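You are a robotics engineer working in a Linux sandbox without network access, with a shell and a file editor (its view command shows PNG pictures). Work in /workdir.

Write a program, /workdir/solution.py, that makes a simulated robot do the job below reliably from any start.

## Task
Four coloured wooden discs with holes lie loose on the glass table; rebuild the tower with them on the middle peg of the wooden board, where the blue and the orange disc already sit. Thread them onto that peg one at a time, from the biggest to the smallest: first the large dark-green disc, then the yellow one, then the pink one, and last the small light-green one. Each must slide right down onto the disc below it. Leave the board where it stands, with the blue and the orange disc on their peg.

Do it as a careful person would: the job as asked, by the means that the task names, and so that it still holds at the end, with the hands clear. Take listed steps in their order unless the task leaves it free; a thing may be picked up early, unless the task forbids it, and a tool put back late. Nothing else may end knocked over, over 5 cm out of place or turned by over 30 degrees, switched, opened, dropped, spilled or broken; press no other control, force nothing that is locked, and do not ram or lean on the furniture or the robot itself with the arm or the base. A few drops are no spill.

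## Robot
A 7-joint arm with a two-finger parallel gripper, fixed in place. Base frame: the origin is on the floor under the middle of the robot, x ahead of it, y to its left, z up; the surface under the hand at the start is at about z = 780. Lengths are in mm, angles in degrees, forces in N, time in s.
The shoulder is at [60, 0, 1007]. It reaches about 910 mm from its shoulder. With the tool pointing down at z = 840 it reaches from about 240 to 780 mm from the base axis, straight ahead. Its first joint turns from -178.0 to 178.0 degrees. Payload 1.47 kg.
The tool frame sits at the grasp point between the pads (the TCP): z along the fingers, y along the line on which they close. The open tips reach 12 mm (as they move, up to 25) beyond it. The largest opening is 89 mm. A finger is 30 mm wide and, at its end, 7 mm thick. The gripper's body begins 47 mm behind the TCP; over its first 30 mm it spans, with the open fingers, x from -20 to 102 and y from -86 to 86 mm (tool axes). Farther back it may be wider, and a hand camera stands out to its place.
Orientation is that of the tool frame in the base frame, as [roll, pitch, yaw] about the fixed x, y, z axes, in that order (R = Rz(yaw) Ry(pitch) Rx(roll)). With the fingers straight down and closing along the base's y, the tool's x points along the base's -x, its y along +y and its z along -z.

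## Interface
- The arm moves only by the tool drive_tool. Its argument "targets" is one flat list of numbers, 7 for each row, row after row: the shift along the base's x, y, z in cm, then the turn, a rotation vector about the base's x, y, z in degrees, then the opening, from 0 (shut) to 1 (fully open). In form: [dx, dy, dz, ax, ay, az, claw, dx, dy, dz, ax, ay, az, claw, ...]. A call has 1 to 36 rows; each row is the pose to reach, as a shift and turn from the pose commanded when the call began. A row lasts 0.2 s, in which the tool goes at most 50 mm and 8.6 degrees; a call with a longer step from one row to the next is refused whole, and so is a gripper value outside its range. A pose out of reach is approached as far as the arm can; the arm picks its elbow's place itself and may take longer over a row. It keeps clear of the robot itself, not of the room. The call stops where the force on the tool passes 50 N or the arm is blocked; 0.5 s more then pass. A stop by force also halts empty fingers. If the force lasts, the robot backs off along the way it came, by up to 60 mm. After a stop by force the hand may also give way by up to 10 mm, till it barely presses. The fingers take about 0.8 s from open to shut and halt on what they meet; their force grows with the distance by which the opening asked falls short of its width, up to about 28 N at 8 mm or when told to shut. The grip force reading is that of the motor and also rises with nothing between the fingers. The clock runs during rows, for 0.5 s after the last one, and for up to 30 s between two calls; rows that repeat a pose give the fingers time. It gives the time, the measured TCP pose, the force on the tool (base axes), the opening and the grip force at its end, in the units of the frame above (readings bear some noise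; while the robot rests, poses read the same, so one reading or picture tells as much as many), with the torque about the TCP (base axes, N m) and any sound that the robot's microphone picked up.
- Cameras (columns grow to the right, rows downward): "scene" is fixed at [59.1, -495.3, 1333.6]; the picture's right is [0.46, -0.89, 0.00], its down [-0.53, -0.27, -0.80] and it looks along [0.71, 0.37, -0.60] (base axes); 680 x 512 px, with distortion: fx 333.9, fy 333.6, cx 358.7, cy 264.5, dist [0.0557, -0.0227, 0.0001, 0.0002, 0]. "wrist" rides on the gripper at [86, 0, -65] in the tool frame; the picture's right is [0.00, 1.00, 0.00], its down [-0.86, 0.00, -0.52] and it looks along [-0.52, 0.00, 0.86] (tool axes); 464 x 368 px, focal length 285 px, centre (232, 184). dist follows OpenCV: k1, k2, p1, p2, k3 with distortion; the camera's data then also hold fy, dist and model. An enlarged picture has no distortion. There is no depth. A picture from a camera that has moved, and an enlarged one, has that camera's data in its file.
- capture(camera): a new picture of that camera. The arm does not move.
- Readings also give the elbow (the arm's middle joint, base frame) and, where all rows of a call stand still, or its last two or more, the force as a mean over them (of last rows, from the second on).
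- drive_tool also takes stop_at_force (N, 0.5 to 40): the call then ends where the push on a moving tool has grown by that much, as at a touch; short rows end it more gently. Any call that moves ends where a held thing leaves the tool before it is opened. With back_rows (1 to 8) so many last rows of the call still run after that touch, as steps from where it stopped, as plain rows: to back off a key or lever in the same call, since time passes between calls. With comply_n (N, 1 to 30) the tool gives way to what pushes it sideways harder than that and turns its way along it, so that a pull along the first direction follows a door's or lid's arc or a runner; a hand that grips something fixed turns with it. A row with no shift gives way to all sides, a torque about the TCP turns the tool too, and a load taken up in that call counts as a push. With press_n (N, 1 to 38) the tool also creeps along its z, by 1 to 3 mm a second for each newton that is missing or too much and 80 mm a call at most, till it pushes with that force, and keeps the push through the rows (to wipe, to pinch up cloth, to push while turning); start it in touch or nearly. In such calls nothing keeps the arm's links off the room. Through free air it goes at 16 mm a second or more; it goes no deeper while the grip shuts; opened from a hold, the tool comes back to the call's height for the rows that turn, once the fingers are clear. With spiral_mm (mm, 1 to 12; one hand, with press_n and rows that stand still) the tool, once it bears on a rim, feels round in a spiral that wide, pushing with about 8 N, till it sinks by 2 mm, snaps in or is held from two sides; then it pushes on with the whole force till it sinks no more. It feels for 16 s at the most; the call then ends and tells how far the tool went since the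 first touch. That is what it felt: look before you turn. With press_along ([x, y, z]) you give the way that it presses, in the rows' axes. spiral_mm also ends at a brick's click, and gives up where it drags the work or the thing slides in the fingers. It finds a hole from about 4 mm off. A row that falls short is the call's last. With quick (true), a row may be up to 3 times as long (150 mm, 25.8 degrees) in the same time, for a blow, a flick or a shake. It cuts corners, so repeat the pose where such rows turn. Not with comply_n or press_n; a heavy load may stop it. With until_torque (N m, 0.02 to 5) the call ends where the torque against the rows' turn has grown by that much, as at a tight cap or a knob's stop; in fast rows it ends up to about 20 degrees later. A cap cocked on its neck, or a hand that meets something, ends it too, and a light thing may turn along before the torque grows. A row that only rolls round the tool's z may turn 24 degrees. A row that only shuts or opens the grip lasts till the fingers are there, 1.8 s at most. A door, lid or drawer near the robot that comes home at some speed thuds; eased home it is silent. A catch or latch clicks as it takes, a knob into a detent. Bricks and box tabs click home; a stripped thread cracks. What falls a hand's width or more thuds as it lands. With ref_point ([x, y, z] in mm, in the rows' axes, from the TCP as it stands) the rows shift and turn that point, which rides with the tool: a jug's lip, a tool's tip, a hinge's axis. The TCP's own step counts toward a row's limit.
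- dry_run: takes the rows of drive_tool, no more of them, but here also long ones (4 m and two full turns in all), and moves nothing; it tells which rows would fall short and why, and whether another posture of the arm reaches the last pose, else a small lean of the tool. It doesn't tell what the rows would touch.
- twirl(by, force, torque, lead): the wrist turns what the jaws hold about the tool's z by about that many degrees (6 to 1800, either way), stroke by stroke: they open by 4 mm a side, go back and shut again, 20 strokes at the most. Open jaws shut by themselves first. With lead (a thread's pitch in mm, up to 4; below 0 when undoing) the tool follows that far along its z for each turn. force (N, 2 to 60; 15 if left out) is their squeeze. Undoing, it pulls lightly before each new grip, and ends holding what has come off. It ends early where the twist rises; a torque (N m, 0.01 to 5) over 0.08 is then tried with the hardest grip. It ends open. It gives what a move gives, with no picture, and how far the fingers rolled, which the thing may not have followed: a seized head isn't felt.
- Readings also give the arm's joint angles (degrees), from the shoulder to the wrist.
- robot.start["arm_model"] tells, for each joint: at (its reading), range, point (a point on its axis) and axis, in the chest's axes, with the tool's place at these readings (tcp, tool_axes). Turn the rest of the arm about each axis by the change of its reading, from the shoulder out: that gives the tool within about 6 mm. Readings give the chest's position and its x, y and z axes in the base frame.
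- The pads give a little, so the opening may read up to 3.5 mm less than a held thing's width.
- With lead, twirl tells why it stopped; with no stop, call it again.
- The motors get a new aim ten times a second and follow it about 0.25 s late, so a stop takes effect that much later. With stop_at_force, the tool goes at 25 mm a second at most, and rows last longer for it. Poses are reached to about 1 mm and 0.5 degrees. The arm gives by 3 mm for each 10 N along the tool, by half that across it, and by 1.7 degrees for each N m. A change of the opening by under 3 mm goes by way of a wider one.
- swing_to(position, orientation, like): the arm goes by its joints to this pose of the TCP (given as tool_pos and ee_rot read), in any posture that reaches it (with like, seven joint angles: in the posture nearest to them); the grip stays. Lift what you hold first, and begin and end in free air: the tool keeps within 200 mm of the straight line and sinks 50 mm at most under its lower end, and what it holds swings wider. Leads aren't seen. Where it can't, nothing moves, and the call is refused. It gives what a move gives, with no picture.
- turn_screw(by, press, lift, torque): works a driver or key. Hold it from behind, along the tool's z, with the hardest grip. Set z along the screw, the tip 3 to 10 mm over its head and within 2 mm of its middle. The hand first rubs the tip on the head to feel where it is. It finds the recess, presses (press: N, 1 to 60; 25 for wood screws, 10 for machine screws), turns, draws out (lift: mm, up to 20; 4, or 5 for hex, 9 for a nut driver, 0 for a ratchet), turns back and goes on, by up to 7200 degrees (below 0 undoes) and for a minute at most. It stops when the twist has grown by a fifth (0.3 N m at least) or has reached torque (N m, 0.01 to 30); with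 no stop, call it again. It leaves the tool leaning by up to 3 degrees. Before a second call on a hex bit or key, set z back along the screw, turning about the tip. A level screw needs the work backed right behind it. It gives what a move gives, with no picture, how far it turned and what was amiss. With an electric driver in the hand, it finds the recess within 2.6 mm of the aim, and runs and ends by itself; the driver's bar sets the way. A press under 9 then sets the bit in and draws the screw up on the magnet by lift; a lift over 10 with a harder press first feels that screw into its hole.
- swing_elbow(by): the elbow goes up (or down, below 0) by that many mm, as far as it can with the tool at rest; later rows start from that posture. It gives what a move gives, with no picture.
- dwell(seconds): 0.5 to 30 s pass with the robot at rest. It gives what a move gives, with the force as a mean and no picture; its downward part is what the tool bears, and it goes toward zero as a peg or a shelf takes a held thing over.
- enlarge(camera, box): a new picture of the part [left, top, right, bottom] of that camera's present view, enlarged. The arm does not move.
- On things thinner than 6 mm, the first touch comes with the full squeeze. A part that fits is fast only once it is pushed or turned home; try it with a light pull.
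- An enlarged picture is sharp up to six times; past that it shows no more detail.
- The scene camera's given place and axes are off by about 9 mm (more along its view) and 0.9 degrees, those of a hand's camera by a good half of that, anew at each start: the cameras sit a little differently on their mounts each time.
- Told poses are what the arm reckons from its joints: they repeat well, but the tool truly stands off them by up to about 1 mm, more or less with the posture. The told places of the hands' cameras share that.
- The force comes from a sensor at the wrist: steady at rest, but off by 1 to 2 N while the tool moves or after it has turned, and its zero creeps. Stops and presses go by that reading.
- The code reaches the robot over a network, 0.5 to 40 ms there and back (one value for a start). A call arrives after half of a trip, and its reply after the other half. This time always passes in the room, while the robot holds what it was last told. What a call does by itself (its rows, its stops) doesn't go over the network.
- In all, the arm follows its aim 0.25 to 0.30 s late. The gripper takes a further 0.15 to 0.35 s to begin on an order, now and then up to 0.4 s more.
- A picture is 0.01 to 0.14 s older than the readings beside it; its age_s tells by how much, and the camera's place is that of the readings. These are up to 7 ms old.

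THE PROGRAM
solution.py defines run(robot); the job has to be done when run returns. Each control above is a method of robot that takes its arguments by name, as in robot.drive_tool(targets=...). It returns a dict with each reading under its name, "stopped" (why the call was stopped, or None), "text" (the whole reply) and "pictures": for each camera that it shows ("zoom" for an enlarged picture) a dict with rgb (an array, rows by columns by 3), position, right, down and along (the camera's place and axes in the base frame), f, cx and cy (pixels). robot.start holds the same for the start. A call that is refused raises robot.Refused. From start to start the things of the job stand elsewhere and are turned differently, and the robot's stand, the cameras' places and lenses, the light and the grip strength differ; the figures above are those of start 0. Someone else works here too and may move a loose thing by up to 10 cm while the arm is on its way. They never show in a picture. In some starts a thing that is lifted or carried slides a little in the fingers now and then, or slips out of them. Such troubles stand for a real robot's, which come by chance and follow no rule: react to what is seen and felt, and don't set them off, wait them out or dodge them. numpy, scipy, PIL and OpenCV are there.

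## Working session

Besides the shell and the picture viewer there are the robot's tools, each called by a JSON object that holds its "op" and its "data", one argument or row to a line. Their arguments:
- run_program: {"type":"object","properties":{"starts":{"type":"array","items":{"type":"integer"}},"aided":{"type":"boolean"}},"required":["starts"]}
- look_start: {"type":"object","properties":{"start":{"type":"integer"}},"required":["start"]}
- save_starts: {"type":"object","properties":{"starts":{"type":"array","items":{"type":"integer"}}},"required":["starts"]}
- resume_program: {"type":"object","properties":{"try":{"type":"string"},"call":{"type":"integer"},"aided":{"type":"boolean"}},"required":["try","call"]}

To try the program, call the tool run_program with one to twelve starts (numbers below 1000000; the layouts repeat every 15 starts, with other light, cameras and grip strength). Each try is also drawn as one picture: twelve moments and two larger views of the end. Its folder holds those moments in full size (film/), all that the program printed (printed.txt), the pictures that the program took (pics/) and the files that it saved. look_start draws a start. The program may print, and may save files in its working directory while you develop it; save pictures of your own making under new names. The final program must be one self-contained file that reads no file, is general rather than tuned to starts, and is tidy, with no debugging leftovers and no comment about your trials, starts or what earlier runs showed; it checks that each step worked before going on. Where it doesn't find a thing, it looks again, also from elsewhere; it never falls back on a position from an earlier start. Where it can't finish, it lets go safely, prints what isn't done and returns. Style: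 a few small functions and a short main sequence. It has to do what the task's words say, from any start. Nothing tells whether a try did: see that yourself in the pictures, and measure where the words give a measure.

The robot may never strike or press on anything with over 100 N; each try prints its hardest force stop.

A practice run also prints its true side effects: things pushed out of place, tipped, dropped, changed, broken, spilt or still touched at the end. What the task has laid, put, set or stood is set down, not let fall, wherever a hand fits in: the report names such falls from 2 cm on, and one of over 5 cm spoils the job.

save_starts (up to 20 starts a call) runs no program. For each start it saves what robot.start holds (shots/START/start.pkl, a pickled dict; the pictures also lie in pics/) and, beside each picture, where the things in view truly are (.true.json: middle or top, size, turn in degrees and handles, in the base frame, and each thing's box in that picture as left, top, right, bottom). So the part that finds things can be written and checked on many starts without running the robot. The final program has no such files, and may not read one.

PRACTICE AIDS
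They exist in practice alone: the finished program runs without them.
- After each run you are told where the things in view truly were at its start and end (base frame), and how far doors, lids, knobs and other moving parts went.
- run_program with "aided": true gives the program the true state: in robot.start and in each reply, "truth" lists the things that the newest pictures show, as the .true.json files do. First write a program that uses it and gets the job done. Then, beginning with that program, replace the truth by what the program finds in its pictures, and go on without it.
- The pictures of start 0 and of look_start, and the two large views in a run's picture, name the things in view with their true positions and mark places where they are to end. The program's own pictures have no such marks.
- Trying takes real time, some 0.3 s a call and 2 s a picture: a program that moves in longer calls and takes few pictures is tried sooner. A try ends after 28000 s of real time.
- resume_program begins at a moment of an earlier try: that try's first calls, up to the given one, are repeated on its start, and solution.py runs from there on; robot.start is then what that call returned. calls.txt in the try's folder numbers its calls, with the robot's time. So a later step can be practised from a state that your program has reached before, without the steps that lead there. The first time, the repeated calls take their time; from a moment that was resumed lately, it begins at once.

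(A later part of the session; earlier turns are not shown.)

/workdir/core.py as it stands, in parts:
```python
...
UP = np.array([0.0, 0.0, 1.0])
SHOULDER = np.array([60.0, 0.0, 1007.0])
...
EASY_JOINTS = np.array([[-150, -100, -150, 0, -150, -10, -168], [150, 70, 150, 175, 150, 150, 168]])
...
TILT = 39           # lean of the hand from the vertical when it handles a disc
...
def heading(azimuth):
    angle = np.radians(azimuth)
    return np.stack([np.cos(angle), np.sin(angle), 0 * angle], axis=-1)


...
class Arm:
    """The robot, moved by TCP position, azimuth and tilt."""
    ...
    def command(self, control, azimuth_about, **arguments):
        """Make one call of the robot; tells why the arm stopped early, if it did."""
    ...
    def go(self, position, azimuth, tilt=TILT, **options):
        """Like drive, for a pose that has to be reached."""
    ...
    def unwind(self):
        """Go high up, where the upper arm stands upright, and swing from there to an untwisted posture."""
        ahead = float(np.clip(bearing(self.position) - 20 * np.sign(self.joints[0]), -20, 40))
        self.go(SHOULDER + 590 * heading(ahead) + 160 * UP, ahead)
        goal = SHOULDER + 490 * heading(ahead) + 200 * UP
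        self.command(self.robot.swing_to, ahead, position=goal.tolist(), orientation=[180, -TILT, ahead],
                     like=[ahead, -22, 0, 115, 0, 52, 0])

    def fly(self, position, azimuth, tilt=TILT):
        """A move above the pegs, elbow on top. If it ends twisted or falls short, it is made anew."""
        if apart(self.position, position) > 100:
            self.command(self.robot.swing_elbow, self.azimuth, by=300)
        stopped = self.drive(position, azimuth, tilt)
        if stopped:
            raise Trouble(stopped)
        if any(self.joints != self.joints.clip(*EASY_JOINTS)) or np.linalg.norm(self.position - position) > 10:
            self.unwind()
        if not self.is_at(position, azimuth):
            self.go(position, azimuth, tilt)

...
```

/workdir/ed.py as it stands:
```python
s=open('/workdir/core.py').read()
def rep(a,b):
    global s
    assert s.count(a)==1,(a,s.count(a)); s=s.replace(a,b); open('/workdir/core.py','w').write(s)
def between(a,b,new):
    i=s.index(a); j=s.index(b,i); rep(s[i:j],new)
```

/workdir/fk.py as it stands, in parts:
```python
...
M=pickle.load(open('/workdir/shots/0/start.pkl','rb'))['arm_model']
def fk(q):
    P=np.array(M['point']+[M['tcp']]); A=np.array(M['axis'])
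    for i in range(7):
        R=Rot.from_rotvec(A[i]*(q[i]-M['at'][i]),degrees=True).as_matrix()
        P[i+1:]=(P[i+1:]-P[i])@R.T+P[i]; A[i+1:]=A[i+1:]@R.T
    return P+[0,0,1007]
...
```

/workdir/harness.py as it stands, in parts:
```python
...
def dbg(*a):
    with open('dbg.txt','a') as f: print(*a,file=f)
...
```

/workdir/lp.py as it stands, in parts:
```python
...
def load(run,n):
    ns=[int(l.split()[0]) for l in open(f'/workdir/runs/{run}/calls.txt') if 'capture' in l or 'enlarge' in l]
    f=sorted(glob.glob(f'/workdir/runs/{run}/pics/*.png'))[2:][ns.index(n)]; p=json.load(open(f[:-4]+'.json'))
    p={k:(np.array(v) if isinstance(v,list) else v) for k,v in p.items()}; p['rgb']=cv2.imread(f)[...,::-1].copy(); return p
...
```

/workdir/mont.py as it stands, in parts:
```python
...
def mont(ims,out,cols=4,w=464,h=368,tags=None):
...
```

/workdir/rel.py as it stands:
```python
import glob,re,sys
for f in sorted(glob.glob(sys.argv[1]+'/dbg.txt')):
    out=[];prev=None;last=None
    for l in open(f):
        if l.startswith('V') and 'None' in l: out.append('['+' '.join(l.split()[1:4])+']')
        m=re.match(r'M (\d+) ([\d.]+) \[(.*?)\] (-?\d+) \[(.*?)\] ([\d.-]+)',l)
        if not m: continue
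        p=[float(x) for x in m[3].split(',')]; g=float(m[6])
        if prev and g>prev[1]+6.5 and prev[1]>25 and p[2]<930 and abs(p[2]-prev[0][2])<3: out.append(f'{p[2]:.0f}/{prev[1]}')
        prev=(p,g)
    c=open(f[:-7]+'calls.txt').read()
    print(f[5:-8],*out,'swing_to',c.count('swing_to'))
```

```bash
cd /workdir && python3 rel.py 'runs/02[23]_*'; echo; grep -n "swing_to" runs/023_start20017/calls.txt; sed -n 1,75p runs/023_start20017/dbg.txt | cut -c1-170
```

```text
022_start20010 [3 find_disc pink] 868/47.6 867/42.7 [81 find_disc pink] [84 find_disc pink] 882/39.2 898/34.3 swing_to 0
022_start20011 868/48.3 868/43.2 816/37.5 [110 find_disc pink] 882/38.3 898/34.0 swing_to 0
022_start20012 [3 find_disc pink] 851/48.9 866/44.1 [77 find_disc pink] [80 find_disc pink] 882/39.3 898/34.5 swing_to 0
022_start20013 [3 find_disc pink] 870/47.4 867/44.2 [81 find_disc pink] [84 find_disc pink] [84 find_disc light-green] 882/38.4 898/34.6 swing_to 0
022_start20014 852/48.8 867/42.8 882/38.4 898/34.0 swing_to 0
022_start20015 [3 find_disc pink] 851/48.2 867/42.8 [87 find_disc pink] [90 find_disc pink] 882/39.2 898/34.6 swing_to 1
022_start20016 [3 find_disc pink] [3 find_disc light-green] 852/49.0 866/43.9 [77 find_disc pink] [77 find_disc light-green] [80 find_disc pink] [80 find_disc light-green] 882/38.8 899/33.7 swing_to 0
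022_start20017 866/47.6 868/42.9 882/38.3 810/32.5 [138 find_disc light-green] 898/33.1 swing_to 0
022_start20018 867/47.7 867/43.2 882/39.0 897/33.6 swing_to 0
022_start20019 [2 find_disc pink] 852/47.6 870/42.4 [78 find_disc pink] [81 find_disc pink] [81 find_disc light-green] 883/38.0 898/33.6 swing_to 0
022_start20020 851/48.8 867/44.0 883/38.1 898/33.7 swing_to 1
022_start20021 868/47.7 867/44.0 883/39.2 898/34.4 swing_to 0
023_start20010 [3 find_disc pink] 851/47.6 867/42.7 [77 find_disc pink] [80 find_disc pink] 882/39.2 898/34.3 swing_to 0
023_start20011 851/48.9 866/43.2 882/39.2 898/34.3 swing_to 0
023_start20013 [3 find_disc pink] 852/47.4 866/44.2 [79 find_disc pink] [82 find_disc pink] [82 find_disc light-green] 883/38.4 898/33.9 swing_to 0
023_start20017 807/48.4 [49 find_disc dark-green] 850/47.6 866/42.9 882/39.1 898/33.9 swing_to 1
023_start20018 851/48.3 866/44.2 882/38.7 898/33.6 swing_to 1
023_start20021 850/47.7 866/44.0 882/39.2 898/34.4 swing_to 0
023_start20022 [3 find_disc yellow] [3 find_disc pink] 851/47.5 [54 find_disc pink] 869/42.5 [85 find_disc pink] [88 find_disc pink] [88 find_disc light-green] 882/39.1 898/34.3 swing_to 1
023_start20023 [3 find_disc pink] [3 find_disc light-green] 851/48.9 867/44.0 [77 find_disc pink] [77 find_disc light-green] [80 find_disc pink] [80 find_disc light-green] 882/39.6 897/33.6 swing_to 0
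023_start20024 [3 find_disc pink] 851/47.3 865/43.7 [79 find_disc pink] [82 find_disc pink] [82 find_disc light-green] 812/37.2 [115 find_disc pink] 812/36.5 [145 find_disc pink] 882/38.4 897/33.1 swing_to 0

81:81 133.3 s swing_to
M 1 1.5 [428.8, -10.5, 1059.1] 180 [0.1, 0.0, 0.0] 88.7 J 27 -24 -23 123 -9 79 -173 | 
M 2 7.7 [465.0, 108.1, 1130.3] 15 [-1.3, 0.8, -1.2] 88.7 J 0 -35 11 133 11 51 -8 | 
V 3 find_disc dark-green [763.41, 24.62, 798.82]
V 3 find_disc yellow [465.5, -25.61, 802.56]
V 3 find_disc pink [515.24, 458.97, 797.51]
V 3 find_disc light-green [444.99, 367.04, 803.24]
V 3 find_disc orange [523.53, 130.34, 815.02]
M 4 8.6 [465.1, 108.1, 1130.1] 15 [-1.3, 0.6, -1.5] 88.7 J 0 -35 11 133 11 51 -8 | 
M 5 10.3 [481.9, 280.2, 1116.0] 1 [-1.0, 0.7, -1.6] 88.7 J -12 -20 45 117 -4 51 36 | 
V 6 find_disc orange [524.83, 129.0, 824.28]
M 7 11.3 [481.4, 280.3, 1115.9] 1 [-1.5, 0.6, -1.3] 88.7 J 0 -17 36 117 -10 51 40 | 
M 8 14.0 [486.7, -21.2, 1124.2] 1 [-1.3, 0.6, -1.4] 88.7 J -1 -33 -2 133 1 49 -5 | 
V 9 find_disc orange [522.68, 129.37, 825.41]
M 10 14.9 [486.8, -21.6, 1124.1] 1 [-1.3, 0.6, -1.2] 88.7 J -1 -33 -2 133 1 49 -5 | 
M 11 17.8 [509.4, 166.3, 999.4] -70 [-1.4, 0.5, -1.2] 88.7 J -21 9 59 108 -38 80 119 | 
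V 12 find_disc orange [526.04, 125.75, 824.74]
M 13 20.7 [483.8, 128.0, 1000.1] 1 [-1.6, 0.3, -1.6] 88.7 J 1 -26 18 147 -4 28 22 | 
V 14 find_disc orange [524.01, 129.63, 824.7]
M 15 24.2 [524.9, 88.5, 1000.2] 91 [-0.7, 0.2, -1.2] 88.7 J 37 -1 -39 116 33 70 -106 | 
V 16 find_disc orange [518.8, 127.61, 824.73]
M 17 26.8 [522.8, 127.1, 1005.0] 45 [-1.7, 0.2, -1.5] 88.7 J 40 1 -24 110 0 69 -30 | 
V 18 find_disc orange [523.83, 133.28, 822.92]
M 19 30.1 [522.5, 129.8, 1004.0] -34 [-1.9, 0.0, -1.3] 88.7 J 38 1 -23 110 1 69 49 | 
V 20 find_disc orange [529.95, 125.64, 823.18]
V 20 fit_mount [3.55, 1.81, 9.68, 0.05, -0.02, 0.41, 522.33, 126.04, 815.56]
M 21 32.2 [470.1, 125.7, 978.4] 1 [-1.5, 0.3, -1.3] 88.7 J 39 -27 -20 150 -38 31 47 | 
V 22 find_disc orange [522.18, 125.82, 815.44]
V 22 find_peg_tip orange [521.62, 125.08, 925.31]
V 23 find_board_azimuth -1.89
M 24 33.1 [470.3, 125.7, 978.3] 1 [-1.5, 0.6, -1.2] 88.7 J 39 -27 -20 150 -38 31 47 | 
M 25 35.9 [768.6, 19.3, 978.0] 62 [-0.7, 0.8, -1.3] 66.1 J 138 -52 -122 72 -8 56 -64 | 
V 26 find_disc dark-green [762.39, 18.55, 785.85]
V 27 find_disc dark-green [762.71, 18.21, 788.52]
M 28 36.8 [761.1, 15.2, 969.0] 62 [-1.0, 0.5, -1.2] 66.1 J 135 -52 -121 76 -8 53 -64 | 
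M 29 42.9 [760.9, 14.8, 830.2] 62 [0.1, 0.2, -0.1] 66.1 J 136 -62 -126 82 -12 40 -69 | 
V 30 find_disc dark-green [762.79, 18.33, 788.4]
M 31 44.4 [761.1, 15.6, 812.0] 62 [0.0, -0.1, 0.0] 66.1 J 137 -64 -127 81 -13 39 -69 | 
M 32 46.7 [761.5, 15.5, 804.7] 62 [0.0, 0.1, 0.8] 66.1 J 137 -64 -127 82 -13 38 -69 | stopped in row 7: the force on the tool changed by as much as was aske
M 33 47.4 [760.9, 15.3, 807.5] 62 [0.0, -0.1, -0.4] 66.1 J 136 -64 -127 82 -13 38 -70 | 
M 34 49.2 [760.6, 15.2, 807.7] 62 [0.0, -0.1, -0.1] 48.7 J 136 -64 -127 82 -13 38 -70 | 
M 35 51.1 [760.7, 15.3, 978.7] 62 [-0.3, -0.1, -0.4] 48.7 J 134 -52 -119 75 -10 55 -63 | 
M 36 52.4 [760.9, 14.8, 978.4] 62 [-0.6, 0.8, -0.3] 48.7 J 152 -40 -152 74 22 57 -79 | 
M 37 55.2 [469.6, 126.9, 978.7] -2 [-0.4, -0.1, -0.1] 48.4 J 150 39 -129 150 36 31 -3 | 
M 38 58.1 [649.7, -28.7, 1166.5] -3 [-0.4, -0.2, -0.4] 48.4 J 120 9 -127 107 13 40 -8 | 
M 39 58.8 [648.9, -29.0, 1166.8] -3 [-0.4, 0.3, -0.1] 48.4 J 120 9 -127 107 13 40 -9 | 
M 40 59.6 [648.9, -29.0, 1166.7] -3 [-0.3, 0.2, -0.1] 48.4 J 120 9 -127 107 13 40 -9 | 
M 41 62.3 [762.1, 15.9, 978.5] 62 [0.2, -0.1, 0.2] 48.4 J 139 -47 -129 74 1 54 -68 | 
M 42 68.8 [760.9, 15.3, 828.4] 62 [0.1, 0.0, -0.3] 48.4 J 140 -58 -133 82 -1 40 -75 | 
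M 43 76.7 [761.1, 15.4, 807.5] 62 [-0.1, 0.1, 0.5] 48.4 J 140 -60 -133 82 -2 37 -75 | stopped in row 36: the force on the tool changed by as much as was ask
M 44 77.8 [761.1, 15.5, 807.4] 62 [-0.1, -0.1, 0.0] 60.0 J 140 -60 -133 82 -2 37 -75 | 
M 45 79.8 [760.9, 15.0, 978.7] 62 [-0.1, 0.1, -0.1] 60.0 J 138 -48 -127 75 -1 54 -67 | 
M 46 80.9 [761.0, 15.0, 978.8] 62 [-0.2, 0.0, -0.1] 66.1 J 138 -48 -127 75 -1 54 -67 | 
M 47 82.1 [761.0, 15.0, 978.8] 62 [0.0, 0.3, -0.1] 66.1 J 159 -38 -161 74 29 58 -82 | 
M 48 85.0 [469.3, 126.6, 977.3] -2 [-0.5, 0.3, -0.1] 66.1 J 150 39 -128 150 36 30 -4 | 
V 49 find_disc dark-green None
M 50 86.2 [469.4, 126.8, 977.5] -2 [-0.4, -0.4, -0.2] 66.1 J 166 31 -145 152 12 26 14 | 
M 51 88.9 [761.0, 15.8, 979.2] 62 [-0.2, -0.3, 0.2] 66.1 J 147 -42 -142 74 14 56 -75 | 
V 52 find_disc dark-green [762.13, 17.91, 786.0]
V 53 find_disc dark-green [762.81, 17.6, 788.33]
M 54 89.8 [760.7, 14.2, 967.0] 61 [-0.4, 0.1, -0.4] 66.1 J 146 -42 -142 76 14 54 -76 | 
M 55 95.9 [761.6, 14.4, 831.5] 61 [0.1, -0.1, 0.0] 66.1 J 147 -53 -143 82 14 40 -83 | 
V 56 find_disc dark-green [762.89, 17.46, 788.45]
M 57 97.4 [761.9, 14.8, 811.9] 61 [-0.2, 0.0, 0.0] 66.1 J 147 -55 -143 82 13 38 -84 | 
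M 58 99.3 [761.6, 14.1, 804.7] 62 [0.2, -0.1, 2.6] 66.4 J 147 -56 -143 82 12 38 -84 | 
M 59 100.0 [760.8, 14.5, 806.5] 62 [0.1, 0.1, -0.1] 66.1 J 147 -55 -143 82 12 38 -84 | 
M 60 101.8 [760.5, 14.5, 807.6] 62 [-0.3, 0.2, 2.6] 48.4 J 147 -55 -143 82 12 38 -84 | 
M 61 103.8 [760.2, 14.4, 977.2] 61 [-0.1, 0.2, -0.8] 47.6 J 146 -42 -142 75 14 55 -75 | 
M 62 104.7 [760.6, 14.2, 978.0] 61 [0.0, 0.0, -0.2] 47.6 J 152 -39 -152 74 22 57 -79 | 
M 63 107.6 [469.2, 126.3, 977.9] -2 [-0.3, 0.3, -0.2] 47.6 J 149 40 -128 150 37 32 -4 | 
V 64 find_disc orange [522.41, 125.97, 815.38]
V 64 find_peg_tip orange [521.75, 125.25, 925.31]
V 65 find_board_azimuth -1.87
V 66 find_disc dark-green [468.35, 126.03, 960.21]
M 67 108.9 [520.2, 127.0, 958.4] -2 [-0.1, 0.3, -0.3] 47.6 J 139 28 -115 149 38 11 -5 | 
V 68 find_disc dark-green [522.21, 126.7, 939.32]
```

```bash
cd /workdir && sed -n 76,125p runs/023_start20017/dbg.txt | grep '^M' | sed 's/\] -\?[0-9]* \[[^]]*\]/]/' | cut -c1-120; for s in 023_start20018 023_start20022 022_start20015 022_start20020; do n=$(grep swing_to runs/$s/calls.txt | cut -d' ' -f1); echo == $s; awk -v n=$n '$1=="M" && $2>=n-6 && $2<=n+1' runs/$s/dbg.txt | cut -c1-120; done; cat fk.py; cat exp.py
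```

```text
M 69 109.7 [520.5, 125.3, 959.2] 47.6 J 139 28 -116 149 38 11 -6 | 
M 71 113.2 [519.4, 125.7, 929.4] 47.6 J 134 24 -109 151 38 4 -5 | 
M 72 116.7 [519.7, 126.0, 857.3] 47.6 J 95 14 -68 153 27 -14 5 | 
M 73 118.7 [520.0, 125.8, 850.3] 47.6 J 90 16 -64 153 26 -15 7 | stopped in row 7: the force on the tool changed by as m
M 74 120.0 [520.0, 125.8, 850.3] 60.3 J 90 16 -64 153 26 -15 7 | 
M 75 121.7 [519.5, 125.4, 978.4] 60.3 J 140 32 -118 147 40 16 -6 | 
M 76 122.7 [469.5, 127.3, 978.8] 60.3 J 147 42 -126 149 40 32 -6 | 
M 78 124.0 [469.9, 127.2, 978.4] 60.3 J 172 29 -151 152 4 25 20 | 
M 79 126.7 [462.4, -34.2, 978.1] 61.5 J 151 16 -175 138 46 65 -110 | 
M 80 130.0 [614.8, -201.7, 1166.7] 61.5 J 100 10 -125 106 14 41 -10 | 
M 81 133.3 [520.3, -168.1, 1207.2] 61.5 J -24 -24 3 118 3 47 -2 | 
M 82 136.6 [462.4, -33.5, 978.2] 61.5 J 16 -20 -36 140 33 56 -101 | 
M 85 137.4 [461.3, -34.3, 968.1] 61.5 J 16 -19 -37 140 34 56 -102 | 
M 86 143.5 [461.2, -34.1, 831.4] 61.5 J 21 3 -42 144 61 48 -132 | 
M 88 145.0 [462.8, -34.8, 812.7] 61.5 J 20 8 -41 143 66 50 -137 | 
M 89 147.0 [462.1, -34.1, 805.7] 61.5 J 20 9 -40 143 67 49 -138 | stopped in row 7: the force on the tool changed by as 
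M 90 147.7 [462.1, -35.8, 808.7] 61.5 J 19 9 -41 143 67 50 -138 | 
M 91 149.5 [461.9, -35.1, 808.5] 42.9 J 19 9 -41 143 67 50 -138 | 
M 92 151.4 [461.8, -34.5, 978.5] 42.9 J 15 -20 -36 139 34 57 -102 | 
M 93 152.5 [461.9, -34.4, 978.1] 42.9 J -6 -16 -16 138 41 61 -107 | 
M 94 155.2 [469.9, 126.2, 977.7] 42.9 J -26 -36 47 150 29 29 2 | 
M 98 156.6 [519.0, 126.8, 958.6] 42.9 J -36 -25 58 150 26 8 4 | 
M 100 160.2 [518.9, 125.7, 930.3] 42.9 J -42 -22 66 152 23 2 7 | 
M 101 163.1 [518.9, 125.9, 873.2] 42.9 J -70 -16 94 154 17 -10 13 | 
M 102 164.9 [519.0, 126.1, 866.4] 42.9 J -75 -16 99 154 16 -12 14 | stopped in row 7: the force on the tool changed by a
M 103 166.3 [519.0, 126.0, 866.3] 55.7 J -75 -16 99 154 16 -12 14 | 
M 104 167.9 [518.5, 125.7, 979.1] 55.7 J -33 -27 54 149 24 13 4 | 
M 105 168.8 [469.5, 127.3, 977.3] 55.7 J -24 -35 46 151 27 28 3 | 
M 107 170.2 [469.8, 127.3, 977.3] 55.7 J 3 -27 17 152 -8 26 29 | 
M 108 173.1 [512.8, 464.5, 977.7] 57.1 J 17 16 28 114 -24 14 18 | 
M 111 175.5 [513.9, 454.0, 979.2] 57.1 J 45 18 9 101 -50 46 84 | 
M 114 176.4 [514.6, 453.3, 967.8] 57.1 J 45 19 8 102 -51 44 86 | 
M 115 182.5 [515.0, 453.9, 831.8] 57.1 J 48 32 3 104 -64 34 102 | 
M 117 184.0 [514.7, 454.3, 813.2] 57.1 J 49 34 2 104 -67 33 106 | 
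== 023_start20018
M 47 68.5 [517.8, 125.5, 978.1] -2 [0.2, 0.1, -0.1] 60.5 J 138 34 -116 147 45 17 -10 | 
M 48 69.5 [468.7, 127.0, 977.0] -2 [0.1, 0.2, -0.2] 60.5 J 145 44 -124 149 44 34 -8 | 
M 50 70.9 [468.6, 127.1, 976.8] -2 [0.0, 0.1, 0.0] 60.5 J 173 29 -152 152 3 25 21 | 
M 51 73.3 [444.0, -142.0, 977.6] 48 [-0.1, 0.0, -0.5] 61.1 J 136 14 -175 137 46 64 -111 | 
M 52 76.2 [614.5, -202.3, 1166.2] -20 [0.0, -0.2, -0.1] 61.1 J 93 12 -119 106 18 41 -12 | 
M 53 79.4 [520.2, -167.4, 1207.2] -20 [0.1, 0.1, 0.0] 61.1 J -24 -24 3 118 3 47 -2 | 
M 54 82.4 [444.4, -141.4, 977.0] 48 [0.1, -0.1, 0.0] 61.1 J 10 -21 -44 139 30 54 -99 | 
== 023_start20022
M 53 73.9 [465.6, 108.5, 1130.2] 15 [0.4, -0.4, -0.1] 61.7 J 146 44 -146 131 36 60 -28 | 
M 55 75.3 [466.6, 108.9, 1130.2] 15 [0.0, -0.1, -0.2] 61.7 J 174 36 -165 133 15 52 -12 | 
M 56 77.8 [395.5, -104.9, 977.4] 73 [-0.3, -0.3, 0.1] 61.7 J 124 14 -165 134 39 82 -129 | 
M 57 81.6 [614.7, -202.1, 1167.8] -20 [0.3, -0.5, -0.1] 61.7 J 82 18 -111 105 29 44 -19 | 
M 58 84.6 [520.4, -167.6, 1207.3] -20 [-0.2, -0.1, 0.1] 61.7 J -24 -24 3 118 3 47 -2 | 
M 59 88.4 [396.2, -104.2, 977.4] 74 [-0.2, 0.0, -0.2] 61.7 J 14 -22 -49 136 22 71 -114 | 
== 022_start20015
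M 54 73.0 [519.1, 125.3, 977.7] -2 [0.0, 0.1, -0.3] 60.1 J 130 41 -112 143 52 29 -16 | 
M 55 74.0 [477.5, 126.1, 976.8] -2 [-0.1, 0.0, 0.1] 60.1 J 140 48 -119 150 55 32 -16 | 
M 57 75.6 [477.5, 126.1, 976.5] -2 [0.3, -0.1, 0.0] 60.1 J 174 28 -154 154 -3 19 26 | 
M 58 79.2 [383.9, -69.0, 977.7] 86 [0.1, -0.3, 0.1] 61.6 J 134 16 -168 134 33 83 -131 | 
M 59 83.5 [615.3, -201.5, 1167.7] -20 [0.2, 0.5, -0.2] 61.6 J 85 10 -111 102 15 47 -10 | 
M 60 86.3 [520.2, -167.3, 1207.1] -20 [0.1, 0.0, -0.4] 61.6 J -19 -22 0 113 0 53 0 | 
M 61 90.5 [384.2, -69.9, 977.0] 86 [0.7, -0.4, -0.1] 61.6 J 17 -24 -45 136 17 74 -115 | 
== 022_start20020
M 47 72.3 [569.0, 125.7, 978.2] -2 [-0.2, 0.1, -0.2] 60.3 J 122 24 -106 136 31 20 -3 | 
M 48 73.2 [526.8, 125.2, 977.4] -2 [-0.2, -0.2, 0.1] 60.3 J 136 31 -117 143 37 22 -6 | 
M 50 74.6 [526.7, 125.6, 977.2] -2 [-0.1, 0.3, -0.1] 60.3 J 160 19 -143 145 -2 17 23 | 
M 51 76.5 [527.5, -54.7, 978.1] 31 [0.2, 0.5, 0.3] 61.4 J 147 15 -162 139 49 39 -80 | 
M 52 78.8 [614.5, -203.1, 1166.6] -20 [-0.1, 0.4, -0.3] 61.4 J 111 4 -133 102 6 47 -4 | 
M 53 82.3 [520.3, -167.5, 1206.9] -20 [-0.7, 0.0, 0.1] 61.4 J -19 -22 0 113 0 53 0 | 
M 54 84.6 [528.0, -55.9, 977.7] 31 [-0.2, 0.3, 0.4] 61.4 J 10 -16 -22 140 34 32 -70 | 
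import pickle,glob,numpy as np
from scipy.spatial.transform import Rotation as Rot
M=pickle.load(open('/workdir/shots/0/start.pkl','rb'))['arm_model']
def fk(q):
    P=np.array(M['point']+[M['tcp']]); A=np.array(M['axis'])
    for i in range(7):
        R=Rot.from_rotvec(A[i]*(q[i]-M['at'][i]),degrees=True).as_matrix()
        P[i+1:]=(P[i+1:]-P[i])@R.T+P[i]; A[i+1:]=A[i+1:]@R.T
    return P+[0,0,1007]
def clear(q,c):
    P=fk(q); seg=np.linspace(P[3],P[4],30); tips=np.array([[c[0],c[1]+k,925] for k in(-68,0,68)])
    return np.linalg.norm(seg[:,None]-tips,axis=2).min()
if __name__=='__main__':
  for f in sorted(glob.glob('runs/00[45]_*/log.pkl')):
    L=pickle.load(open(f,'rb'))
    print(min((round(clear(l[2]['joint angles'],l[3]['middle peg']['top'])),l[0]) for l in L),np.abs([l[2]['joint angles'] for l in L]).max(0).round(),end='; ')

def run(robot):
  job=Job(robot); arm=job.arm; job.rise(); un=Arm.unwind; fl=Arm.fly; ev=[]; tag=['']
  def u(self): ev.append(tag[0]); un(self); abs(self.joints[2])>30 and ev.append(f'!{self.joints[:3].round()}')
  Arm.unwind=u
  for lift in (0,1):
    def f(self,*a):
        if lift: self.note(robot.swing_elbow(by=300),self.azimuth)
        fl(self,*a)
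        if abs(self.joints[1])>90: ev.append(f'J2{tag[0]}')
    Arm.fly=f; out=[]
    for i,l in enumerate(LAY):
      try:
        ev.clear(); un(arm); c=at_height(l[0],815); job.tip=at_height(c,925); job.azimuth=-2; job.tower=[ORANGE]; ahead=bearing(c)-15; tag[0]='c'
        for angle, offset, height, turn, tilt in ((90, 150, 400, 0, TILT), (-90, 150, 400, 0, TILT),(0, 0, 275, -70, TILT), (0, 0, 275, 0, TILT), (0, 0, 275, 90, TILT),(45, 85, 245, 45, 0), (-35, 85, 245, -35, 0)):
            arm.put_camera(c + offset * heading(ahead + angle) + height * UP, ahead + turn, tilt)
        peg=at_height(c-45*heading(-2),978); arm.fly(peg,-2)
        for d,p in zip(LOOSE,l[1:]):
            tag[0]=d.name[0]
            if d.name=='pink':
                for r,h,a in ((460,450,15),(640,380,15),(460,450,50)): arm.put_camera(at_height(SHOULDER+r*heading(a),780+h),a,31)
            p=at_height(p,788); az=job.choose_azimuth(d,p,np.empty((0,3))); arm.fly(at_height(p,978),az)
            arm.drive(at_height(p,960),az,step=.5); job.rise(); tag[0]=d.name[0].upper()
            arm.fly(peg,-2); arm.drive(at_height(c,961),-2,step=1); arm.drive(peg,-2); job.tower.append(d)
      except (Trouble,robot.Refused) as e: ev.append(f'FAIL {tag[0]} {str(e)[:20]} {arm.joints.round()}')
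      out.append(f'{i}:'+','.join(ev))
    print(lift,*out)
```

```bash
cd /workdir && python3 - <<'E'
from fk import *
def chk(a,b):
    P=np.array([fk(q)[-1] for q in np.linspace(a,b,41)])
    L=np.linspace(P[0],P[-1],200)
    dev=np.linalg.norm(P[:,None]-L,axis=2).min(1).max()
    return round(dev),round(min(P[0,2],P[-1,2])-P[:,2].min())
print('refused',chk([120,9,-127,107,13,40,-8],[-7,-24,3,118,3,47,-2]))
print(chk([111,4,-133,102,6,47,-4],[-19,-22,0,113,0,53,0]))
print(chk([100,10,-125,106,14,41,-10],[-24,-24,3,118,3,47,-2]))
print(chk([93,12,-119,106,18,41,-12],[-24,-24,3,118,3,47,-2]))
print(chk([82,18,-111,105,29,44,-19],[-24,-24,3,118,3,47,-2]))
print(chk([85,10,-111,102,15,47,-10],[-19,-22,0,113,0,53,0]))
print(M['range'])
E
grep -rh "no way there" runs/*/printed.txt | sort | uniq -c
```

```text
refused (95, 93)
(68, 67)
(100, 99)
(101, 99)
(114, 111)
(73, 71)
[[-175.0, 175.0], [-116.0, 118.0], [-175.0, 175.0], [-3.0, 181.0], [-175.0, 175.0], [-95.0, 178.0], [-175.0, 175.0]]
      1 Stopped: it found no way there; nothing moved. Discs not on the tower: dark-green, yellow, pink, light-green.
      3 Stopped: it found no way there; nothing moved. Discs not on the tower: pink, light-green.
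      1 Trying again: it found no way there; nothing moved
      1 [-14, -48, 38, 142, 19, 47, 14] it found no way there; nothing moved
      1 [25, -40, 0, 142, 0, 45, 25] it found no way there; nothing moved
      1 [60, -45, -30, 142, -40, 50, 60] it found no way there; nothing moved
```

```bash
cd /workdir && cat > exp2.py <<'E'

def run(robot):
    arm=Arm(robot); arm.opening=0
    def sw(ahead,r,h,like,tilt=TILT):
        goal=SHOULDER+r*heading(ahead)+h*UP; j=arm.joints.round().tolist()
        try:
            arm.command(robot.swing_to,ahead,position=goal.tolist(),orientation=[180,-tilt,ahead],like=like); print('ok',ahead,r,h,j,'->',arm.joints.round().tolist(),arm.gap); return True
        except Trouble as e: print('NO',ahead,r,h,j,str(e)[:25]); return False
    sw(-3,490,200,[-3,-22,0,115,0,52,0])
    arm.go(SHOULDER+590*heading(-20)+160*UP,-20)
    sw(-20,490,200,[-20,-22,0,115,0,52,0])
    for a in (-40,-30,-20,-10,0,10):
        if abs(arm.joints[2])<60:
            arm.go(SHOULDER+490*heading(-20)+200*UP,-20)
            sw(-20,590,160,[110,9,-127,107,13,40,-8])
        arm.go(SHOULDER+590*heading(a)+160*UP,a)
        sw(a,490,200,[a,-22,0,115,0,52,0]) or sw(a,490,120,[a,-22,0,115,0,52,0]) or sw(a,590,100,[a,0,0,115,0,52,0])
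E
cat core.py exp2.py > solution.py
```

```text
(no output)
```

{"op": "resume_program", "data": {
  "try": "023_start20017",
  "call": 38
}}

```text
start 20017: the program ran to its end; ended at 70 s after 27 calls; force stops 0; side effects: disc green is still touched; picture: runs/024_start20017/film.png
truly, at the start (base frame, mm): large green disc middle [762.0, 18.0, 788.0], turned -63.0 degrees; middle peg top [521.0, 125.0, 792.0], turned -92.0 degrees; yellow disc middle [463.0, -31.0, 788.0], turned 135.0 degrees; pink disc middle [518.0, 454.0, 788.0], turned -145.0 degrees; small green disc middle [446.0, 366.0, 788.0], turned -99.0 degrees; orange disc middle [522.0, 126.0, 815.0], turned -73.0 degrees; blue disc middle [521.0, 125.0, 800.0], turned -90.0 degrees; wooden peg board middle [521.0, 125.0, 852.0], turned -92.0 degrees; mains cord middle [773.0, 29.0, 783.0]
truly, at the end (base frame, mm): large green disc middle [642.0, 104.0, 1147.0], turned -123.0 degrees; middle peg top [521.0, 125.0, 792.0], turned -92.0 degrees; yellow disc middle [463.0, -31.0, 788.0], turned 135.0 degrees; pink disc middle [518.0, 454.0, 788.0], turned -145.0 degrees; small green disc middle [446.0, 366.0, 788.0], turned -99.0 degrees; orange disc middle [522.0, 126.0, 815.0], turned -73.0 degrees; blue disc middle [521.0, 125.0, 800.0], turned -90.0 degrees; wooden peg board middle [521.0, 125.0, 852.0], turned -92.0 degrees; mains cord middle [773.0, 29.0, 783.0]; terminal cover middle [653.0, 367.0, 816.0], turned to -0.0 degrees (shut 0.0, open 85.0)
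truly, parts that move: terminal cover turns from 0 (shut) to 85 (open) degrees: -0 at the start, -0 to -0 on the way, -0 at the end; red stop button slides from 0 (shut) to 4 (open) mm: 0 at the start, 0 to 0 on the way, 0 at the end
NO -3 490 200 [120.0, 9.0, -127.0, 107.0, 13.0, 40.0, -8.0] it found no way there; no
NO -20 490 200 [115.0, 8.0, -138.0, 107.0, 9.0, 40.0, -6.0] it found no way there; no
NO -40 490 200 [105.0, 6.0, -146.0, 107.0, 6.0, 39.0, -4.0] it found no way there; no
NO -40 490 120 [105.0, 6.0, -146.0, 107.0, 6.0, 39.0, -4.0] it found no way there; no
NO -40 590 100 [105.0, 6.0, -146.0, 107.0, 6.0, 39.0, -4.0] it found no way there; no
NO -30 490 200 [106.0, 7.0, -139.0, 107.0, 8.0, 40.0, -5.0] it found no way there; no
NO -30 490 120 [106.0, 7.0, -139.0, 107.0, 8.0, 40.0, -5.0] it found no way there; no
NO -30 590 100 [106.0, 7.0, -139.0, 107.0, 8.0, 40.0, -5.0] it found no way there; no
NO -20 490 200 [114.0, 8.0, -136.0, 107.0, 10.0, 40.0, -7.0] it found no way there; no
NO -20 490 120 [114.0, 8.0, -136.0, 107.0, 10.0, 40.0, -7.0] it found no way there; no
NO -20 590 100 [114.0, 8.0, -136.0, 107.0, 10.0, 40.0, -7.0] it found no way there; no
NO -10 490 200 [120.0, 8.0, -133.0, 106.0, 10.0, 40.0, -6.0] it found no way there; no
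NO -10 490 120 [120.0, 8.0, -133.0, 106.0, 10.0, 40.0, -6.0] it found no way there; no
NO -10 590 100 [120.0, 8.0, -133.0, 106.0, 10.0, 40.0, -6.0] it found no way there; no
NO 0 490 200 [125.0, 9.0, -129.0, 107.0, 13.0, 40.0, -8.0] it found no way there; no
NO 0 490 120 [125.0, 9.0, -129.0, 107.0, 13.0, 40.0, -8.0] it found no way there; no
NO 0 590 100 [125.0, 9.0, -129.0, 107.0, 13.0, 40.0, -8.0] it found no way there; no
NO 10 490 200 [130.0, 10.0, -124.0, 107.0, 14.0, 40.0, -10.0] it found no way there; no
NO 10 490 120 [130.0, 10.0, -124.0, 107.0, 14.0, 40.0, -10.0] it found no way there; no
NO 10 590 100 [130.0, 10.0, -124.0, 107.0, 14.0, 40.0, -10.0] it found no way there; no
```

```bash
cd /workdir && cat > jst.py <<'E'
import glob,re,sys,numpy as np
for f in sorted(glob.glob(sys.argv[1]+'/dbg.txt')):
    J=[];A=[]
    for l in open(f):
        m=re.match(r'M (\d+) ([\d.]+) \[(.*?)\] (-?\d+) \[(.*?)\] ([\d.-]+) J (.*?) \|',l)
        if not m: continue
        p=[float(x) for x in m[3].split(',')]; j=[int(x) for x in m[7].split()]
        A.append(j)
        if p[2]>970: J.append(j)
    J=np.array(J); A=np.array(A)
    print(f[5:-8],'high',J.min(0),J.max(0),'| all',A.min(0),A.max(0))
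E
python3 jst.py 'runs/02[23]_*'
```

```text
022_start20010 high [-43 -40 -85 102 -62  14 -85] [ 92  22  38 152  15  88 151] | all [-43 -40 -85 102 -80 -15 -85] [ 92  39  38 152  88  88 153]
022_start20011 high [ -50  -50  -73  102  -49   14 -111] [ 51  24  54 148  42  85 150] | all [ -50  -50 -108  102  -81   -2 -111] [ 71  39  64 148  45  85 150]
022_start20012 high [   2  -36 -102  103  -61   14  -99] [101  20  41 149  24  82 126] | all [   2  -45 -122  103  -81  -21  -99] [116  38  41 149  49  82 151]
022_start20013 high [ -28  -78 -114  107  -52   13 -148] [114  20  64 156  36 100 118] | all [ -49  -83 -134  107  -76  -18 -148] [128  37  87 156  36 100 118]
022_start20014 high [ -26  -72  -76  111  -55   14 -137] [ 90  15  58 157  34  86 119] | all [ -48  -75  -94  111  -83  -14 -137] [ 90  33 109 157  60  86 119]
022_start20015 high [ -29  -64 -168   79  -55   14 -141] [174  48  59 154  55  85 123] | all [ -71  -75 -168   79  -67  -16 -149] [174  48  92 154  64  85 123]
022_start20016 high [ -26  -65 -143   95  -54   14 -144] [150  23  58 156  32  76 120] | all [ -48  -65 -143   95  -84  -12 -144] [150  39  85 156  32  76 120]
022_start20017 high [ -30  -50  -67   72  -52   14 -174] [ 86  44  72 153  67  86 124] | all [ -71  -50 -102   72  -81  -19 -174] [ 86  54  90 153  79  86 124]
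022_start20018 high [ -30  -48  -68  109  -51   14 -175] [ 54  15  72 154  53  86 125] | all [ -72  -48 -103  109  -81  -19 -175] [ 63  34  92 154  94  86 125]
022_start20019 high [ -31  -76  -75  101  -54   18 -120] [ 90  26  60 156  58  78 117] | all [ -50  -79  -95  101  -84   -6 -120] [ 90  42  88 156  85  78 122]
022_start20020 high [ -32  -58 -162   81  -47   17 -112] [160  31  42 145  49  83 162] | all [ -37  -69 -162   81  -89   -6 -120] [160  42  49 145  87  83 162]
022_start20021 high [ -37  -72  -98  102  -64   14 -119] [106  19  62 149  24  80 121] | all [ -73  -73  -98  102  -76  -14 -119] [106  36 100 149  24  80 121]
023_start20010 high [ -43  -38  -58  107  -53    8 -108] [ 62  20  63 150  33  90 151] | all [ -43  -38  -58  107 -107  -27 -108] [ 62  39  63 150  63  90 156]
023_start20011 high [ -50  -50  -73  102  -43    9 -107] [ 48  20  54 146  36  84 150] | all [ -54  -50 -109  102 -115  -12 -107] [ 70  37  66 146  36  84 150]
023_start20013 high [ -42  -77 -110  111  -43    7 -148] [110  18  80 155  40  96 107] | all [ -51  -80 -134  111  -98  -26 -148] [127  37  93 157  44  96 118]
023_start20017 high [ -33  -52 -175   72  -50    7 -173] [172  42  59 152  46  80 119] | all [ -75  -64 -175   72  -90  -25 -173] [172  42  99 154  67  80 119]
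023_start20018 high [ -29  -35 -175  106  -40    7 -175] [173  44  56 152  46  80 118] | all [ -73  -36 -175  106 -117  -16 -175] [173  44  96 155  71  80 118]
023_start20021 high [ -36  -69  -69  105  -54    8 -123] [ 68  20  62 148  36  79 118] | all [ -73  -70  -97  104  -96  -21 -123] [ 68  38 103 151  47  79 118]
023_start20022 high [ -26  -48 -165   80  -41   10 -129] [174  44  58 155  49  82 118] | all [ -74  -58 -165   80  -81  -19 -150] [174  44 108 158  54  82 118]
023_start20023 high [-103  -62 -132  108  -50    7 -143] [135  20  86 155  36  92 158] | all [-103  -66 -132  108  -77  -25 -143] [135  38  91 158  37  92 158]
023_start20024 high [ -23  -63  -84  101  -63   11 -174] [ 85  19  61 156  30  74 115] | all [ -52  -63 -128  101  -96   -8 -174] [122  38  88 159  30  74 127]
```

```bash
cd /workdir && python3 - <<'E'
from ed import *
rep('''        """A move above the pegs, elbow on top. If it ends twisted or falls short, it is made anew."""''',
'''        """A move above the pegs, elbow on top. An empty arm that ends twisted or short unwinds and comes anew."""''')
rep('''        if any(self.joints != self.joints.clip(*EASY_JOINTS)) or np.linalg.norm(self.position - position) > 10:
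            self.unwind()
''','''        twisted = any(self.joints != self.joints.clip(*EASY_JOINTS))
        if self.opening > 0 and (twisted or np.linalg.norm(self.position - position) > 10):
            self.unwind()
''')
E
awk '$2>=88 && $2<=172' runs/023_start20024/dbg.txt | sed 's/ J .* |/ |/' | cut -c1-120; ls runs/023_start20024/pics | grep png | tr '\n' ' '; cat mont.py; cat lp.py
```

```text
V 88 find_disc pink [457.5, 510.24, 794.44]
V 89 find_disc pink [457.6, 509.77, 789.0]
M 90 126.9 [454.0, 509.3, 976.3] 7 [0.0, 0.4, 0.0] 57.1 | 
V 91 find_disc pink [458.06, 509.86, 796.16]
V 92 find_disc pink [458.04, 509.57, 788.81]
M 93 127.8 [453.2, 508.5, 966.6] 7 [0.1, 0.1, 0.2] 57.1 | 
M 94 133.8 [454.4, 509.1, 833.0] 7 [0.0, -0.2, -0.6] 57.1 | 
V 95 find_disc pink [458.0, 509.63, 788.25]
M 96 135.6 [454.0, 509.7, 812.9] 7 [0.0, -0.2, -0.1] 57.1 | 
M 97 137.7 [454.3, 508.9, 805.7] 7 [0.1, -0.3, 0.9] 57.6 | stopped in row 7: the force on the tool changed by as much as
M 98 138.5 [453.6, 509.4, 808.8] 7 [0.3, -0.1, 0.1] 57.1 | 
M 99 139.9 [453.5, 509.6, 808.5] 7 [0.0, -0.4, -0.2] 39.6 | 
M 100 141.8 [452.8, 509.5, 977.6] 7 [0.1, 0.0, -0.1] 39.6 | 
M 101 142.7 [453.0, 509.2, 976.7] 7 [-0.1, -0.2, -0.1] 39.6 | 
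M 102 145.8 [417.9, 175.1, 977.4] -2 [0.5, -0.3, 0.0] 37.7 | 
V 103 find_disc yellow [469.74, 173.29, 847.87]
V 103 find_peg_tip yellow [470.44, 173.94, 924.08]
V 104 find_board_azimuth -1.86
M 105 146.7 [418.1, 175.3, 977.3] -2 [0.1, 0.1, 0.1] 37.7 | 
M 106 147.6 [418.1, 175.3, 977.3] -2 [0.1, 0.2, -0.1] 37.7 | 
M 107 150.6 [453.7, 509.4, 977.9] 8 [0.2, -0.3, 0.0] 37.2 | 
M 108 157.1 [454.5, 508.0, 829.2] 7 [0.0, 0.4, -0.2] 37.2 | 
M 109 163.5 [453.6, 509.7, 812.4] 7 [-0.2, 0.0, 0.2] 37.2 | stopped in row 29: the force on the tool changed by as much 
M 110 164.9 [453.6, 509.8, 812.3] 7 [-0.1, -0.1, -0.2] 50.4 | 
M 111 166.9 [454.0, 509.4, 977.7] 7 [-0.1, -0.2, -0.3] 50.4 | 
M 112 167.8 [454.0, 509.2, 976.6] 7 [0.4, 0.0, -0.2] 57.6 | 
M 113 168.7 [454.0, 509.2, 976.8] 7 [0.2, 0.1, 0.0] 57.6 | 
M 114 172.5 [418.3, 176.4, 977.8] -2 [0.0, 0.1, 0.0] 57.6 | 
V 115 find_disc pink None
M 116 173.4 [418.3, 176.3, 977.7] -2 [-0.1, 0.1, -0.2] 57.6 | 
M 117 177.2 [455.5, 505.6, 977.4] 52 [0.0, 0.0, 0.0] 57.6 | 
V 118 find_disc pink [455.92, 508.38, 795.32]
V 119 find_disc pink [455.94, 507.89, 788.53]
M 120 179.3 [451.1, 506.9, 977.2] 15 [-0.1, -0.1, -0.2] 57.6 | 
V 121 find_disc pink [456.6, 507.56, 795.02]
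V 122 find_disc pink [456.49, 507.44, 788.76]
M 123 181.0 [452.7, 506.6, 966.6] 14 [0.1, 0.3, -0.1] 57.6 | 
M 124 187.0 [452.2, 507.1, 831.7] 15 [-0.1, -0.2, -0.2] 57.6 | 
V 125 find_disc pink [456.33, 507.88, 788.09]
M 126 188.6 [452.8, 506.8, 813.9] 15 [-0.1, -0.1, 0.0] 57.6 | 
M 127 190.7 [452.4, 506.6, 805.3] 14 [0.2, 0.3, 0.8] 57.6 | stopped in row 8: the force on the tool changed by as much a
M 128 191.5 [452.5, 506.7, 807.2] 14 [0.1, 0.2, -0.2] 57.6 | 
M 129 193.4 [452.4, 506.6, 808.2] 14 [0.2, 0.0, -0.2] 39.1 | 
M 130 195.4 [452.6, 506.8, 976.7] 15 [0.4, 0.4, -0.1] 39.1 | 
M 131 196.3 [452.6, 506.8, 976.5] 15 [0.3, 0.4, -0.1] 39.1 | 
M 132 199.4 [417.5, 174.8, 977.5] -2 [0.3, 0.3, -0.4] 36.7 | 
V 133 find_disc yellow [469.81, 173.42, 848.18]
V 133 find_peg_tip yellow [470.54, 174.05, 924.08]
V 134 find_board_azimuth -1.88
M 135 200.3 [417.8, 175.1, 977.7] -2 [0.3, 0.0, -0.5] 36.7 | 
M 136 201.5 [417.4, 175.5, 977.1] -2 [0.2, 0.3, -0.6] 36.7 | 
M 137 204.7 [452.9, 506.9, 977.2] 15 [0.5, 0.3, 0.0] 36.5 | 
M 138 211.2 [452.8, 506.4, 830.1] 15 [-0.2, 0.0, -0.2] 36.5 | 
M 139 217.4 [452.1, 507.4, 812.5] 14 [0.3, -0.3, 0.2] 36.5 | stopped in row 28: the force on the tool changed by as much
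M 140 218.6 [452.0, 507.4, 812.5] 14 [0.3, -0.5, 0.2] 51.6 | 
M 141 220.5 [451.9, 506.9, 977.0] 14 [0.2, -0.3, -0.3] 51.6 | 
M 142 221.5 [452.1, 507.0, 977.2] 14 [0.0, 0.0, -0.1] 57.6 | 
M 143 222.4 [452.1, 507.0, 977.2] 14 [0.1, -0.2, -0.1] 57.6 | 
M 144 225.3 [417.9, 175.6, 976.7] -2 [0.1, -0.4, -0.4] 57.6 | 
V 145 find_disc pink None
M 146 226.3 [418.0, 176.1, 976.8] -2 [0.1, -0.1, 0.0] 57.6 | 
M 147 229.2 [454.6, 503.7, 977.0] 52 [0.3, -0.2, 0.1] 57.6 | 
V 148 find_disc pink [455.64, 504.69, 796.17]
V 149 find_disc pink [456.01, 504.02, 788.82]
M 150 231.5 [451.2, 503.8, 977.9] 14 [0.2, 0.0, -0.1] 57.6 | 
V 151 find_disc pink [456.15, 503.87, 795.1]
V 152 find_disc pink [456.21, 503.63, 788.96]
M 153 232.4 [452.7, 502.3, 966.8] 14 [0.1, 0.0, 0.1] 57.6 | 
M 154 238.4 [451.8, 502.9, 832.6] 14 [-0.1, 0.2, 0.0] 57.6 | 
V 155 find_disc pink [456.57, 503.76, 787.83]
M 156 240.2 [452.8, 502.8, 812.2] 14 [-0.2, 0.1, 0.1] 57.6 | 
M 157 242.2 [452.3, 503.1, 805.2] 14 [0.2, -0.2, 0.3] 57.6 | stopped in row 7: the force on the tool changed by as much 
M 158 243.1 [452.9, 501.9, 808.3] 15 [0.1, -0.1, -0.2] 57.6 | 
M 159 245.0 [452.9, 502.2, 808.1] 15 [0.3, -0.3, -0.1] 38.4 | 
M 160 247.0 [452.2, 501.9, 976.6] 15 [0.0, -0.1, -0.4] 38.4 | 
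M 161 247.9 [452.3, 502.1, 976.9] 15 [-0.1, -0.1, -0.4] 38.4 | 
M 162 250.7 [418.2, 175.9, 977.8] -2 [-0.2, 0.0, -0.4] 38.4 | 
V 163 find_disc yellow [470.01, 173.48, 848.11]
V 163 find_peg_tip yellow [470.63, 174.09, 924.08]
V 164 find_board_azimuth -1.88
V 165 find_disc pink [420.27, 175.01, 958.24]
M 166 252.2 [466.5, 174.6, 957.5] -2 [0.0, -0.3, -0.3] 38.4 | 
V 167 find_disc pink [471.14, 173.45, 936.87]
M 168 255.6 [466.0, 175.5, 929.9] -2 [0.0, -0.1, 0.1] 38.4 | 
M 169 258.0 [465.7, 175.8, 887.5] -2 [0.1, 0.4, 0.0] 38.4 | 
M 170 259.7 [465.7, 175.7, 882.2] -2 [0.2, -0.5, 0.2] 38.4 | stopped in row 6: the force on the tool changed by as much 
M 171 260.9 [465.7, 175.7, 882.2] -2 [0.0, -0.2, -0.1] 51.1 | 
M 172 262.3 [465.7, 175.8, 976.8] -2 [0.0, -0.1, 0.2] 51.1 | 
000_scene.png 000_wrist.png 004_wrist.png 007_zoom.png 011_zoom.png 014_zoom.png 017_zoom.png 019_zoom.png 022_zoom.png 024_zoom.png 027_zoom.png 028_wrist.png 031_wrist.png 032_zoom.png 036_zoom.png 046_zoom.png 047_wrist.png 048_zoom.png 050_zoom.png 052_zoom.png 061_zoom.png 065_wrist.png 066_zoom.png 070_zoom.png 080_zoom.png 081_wrist.png 082_zoom.png 084_zoom.png 093_zoom.png 095_wrist.png 098_wrist.png 102_wrist.png 106_wrist.png 107_zoom.png 109_wrist.png 110_zoom.png 114_zoom.png 123_zoom.png 124_wrist.png 138_zoom.png 141_wrist.png 142_zoom.png 144_wrist.png 145_zoom.png 149_zoom.png 158_zoom.png 159_wrist.png 172_zoom.png 175_wrist.png 176_zoom.png 178_wrist.png 179_zoom.png 183_zoom.png 191_zoom.png 192_wrist.png 193_zoom.png 196_zoom.png 203_zoom.png 207_wrist.png 208_zoom.png 211_zoom.png 220_zoom.png 221_wrist.png 222_zoom.png 224_zoom.png 232_zoom.png import sys,cv2,numpy as np
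def mont(ims,out,cols=4,w=464,h=368,tags=None):
    t=[]
    for i,im in enumerate(ims):
        s=min(w/im.shape[1],h/im.shape[0]); r=cv2.resize(im,None,fx=s,fy=s,interpolation=cv2.INTER_AREA if s<1 else cv2.INTER_CUBIC)
        c=np.zeros((h,w,3),np.uint8); c[:r.shape[0],:r.shape[1]]=r[:h,:w]
        if tags: cv2.putText(c,str(tags[i]),(4,14),0,0.5,(255,255,0),1)
        t.append(c)
    while len(t)%cols: t.append(t[0]*0)
    cv2.imwrite(out,np.vstack([np.hstack(t[i:i+cols]) for i in range(0,len(t),cols)])[...,::-1])
import json,glob,cv2,numpy as np
def load(run,n):
    ns=[int(l.split()[0]) for l in open(f'/workdir/runs/{run}/calls.txt') if 'capture' in l or 'enlarge' in l]
    f=sorted(glob.glob(f'/workdir/runs/{run}/pics/*.png'))[2:][ns.index(n)]; p=json.load(open(f[:-4]+'.json'))
    p={k:(np.array(v) if isinstance(v,list) else v) for k,v in p.items()}; p['rgb']=cv2.imread(f)[...,::-1].copy(); return p
def mount(run):
    return np.array(eval([l for l in open(f'/workdir/runs/{run}/dbg.txt') if 'fit_mount' in l][-1].split('fit_mount')[1])[:6])
def why(items,cols=4,w=320):
    import core as C; from mont import mont
    ims=[]
    for run,n,d,z in items:
        d=([C.ORANGE]+C.LOOSE)[d]
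        p=load(run,n); v=C.View(p,mount(run)); im=p['rgb'].copy()
        for o in v.outlines(d,z):
            cv2.polylines(im,[v.pixels(o).round().astype(np.int32)],True,(0,255,255)); c=C.rough_circle(o,d)
            if c:
                r=C.fit_ring(v,d,z,c); sp=C.heading(np.arange(0,360,15.))
                if r.cover>.2: print(run,n,r.centre.round(1),round(r.scale,3),round(r.cover,2),C.is_disc(v,d,r),[round(float(np.median(v.sample(l,r.centre+.36*d.diameter*sp))),2) for l in (v.hue,v.saturation,v.value)])
                for q in v.pixels(r.centre+sp*r.scale*d.diameter/2): cv2.circle(im,tuple(int(x) for x in q),2,(255,0,255),-1)
        ims.append(im)
    mont(ims,'/workdir/m.png',cols=cols,w=w,h=int(w*368/464),tags=[f'{i[0]} {i[1]}' for i in items])
```

```bash
cd /workdir && python3 - <<'E'
from lp import *; from mont import mont
it=[('023_start20024',104),('023_start20024',134),('023_start20024',164),('023_start20024',163),('023_start20024',167),('023_start20024',95)]
mont([load(*i)['rgb'] for i in it],'m.png',cols=3,w=400,h=317,tags=it)
E
```

```text
(no output)
```

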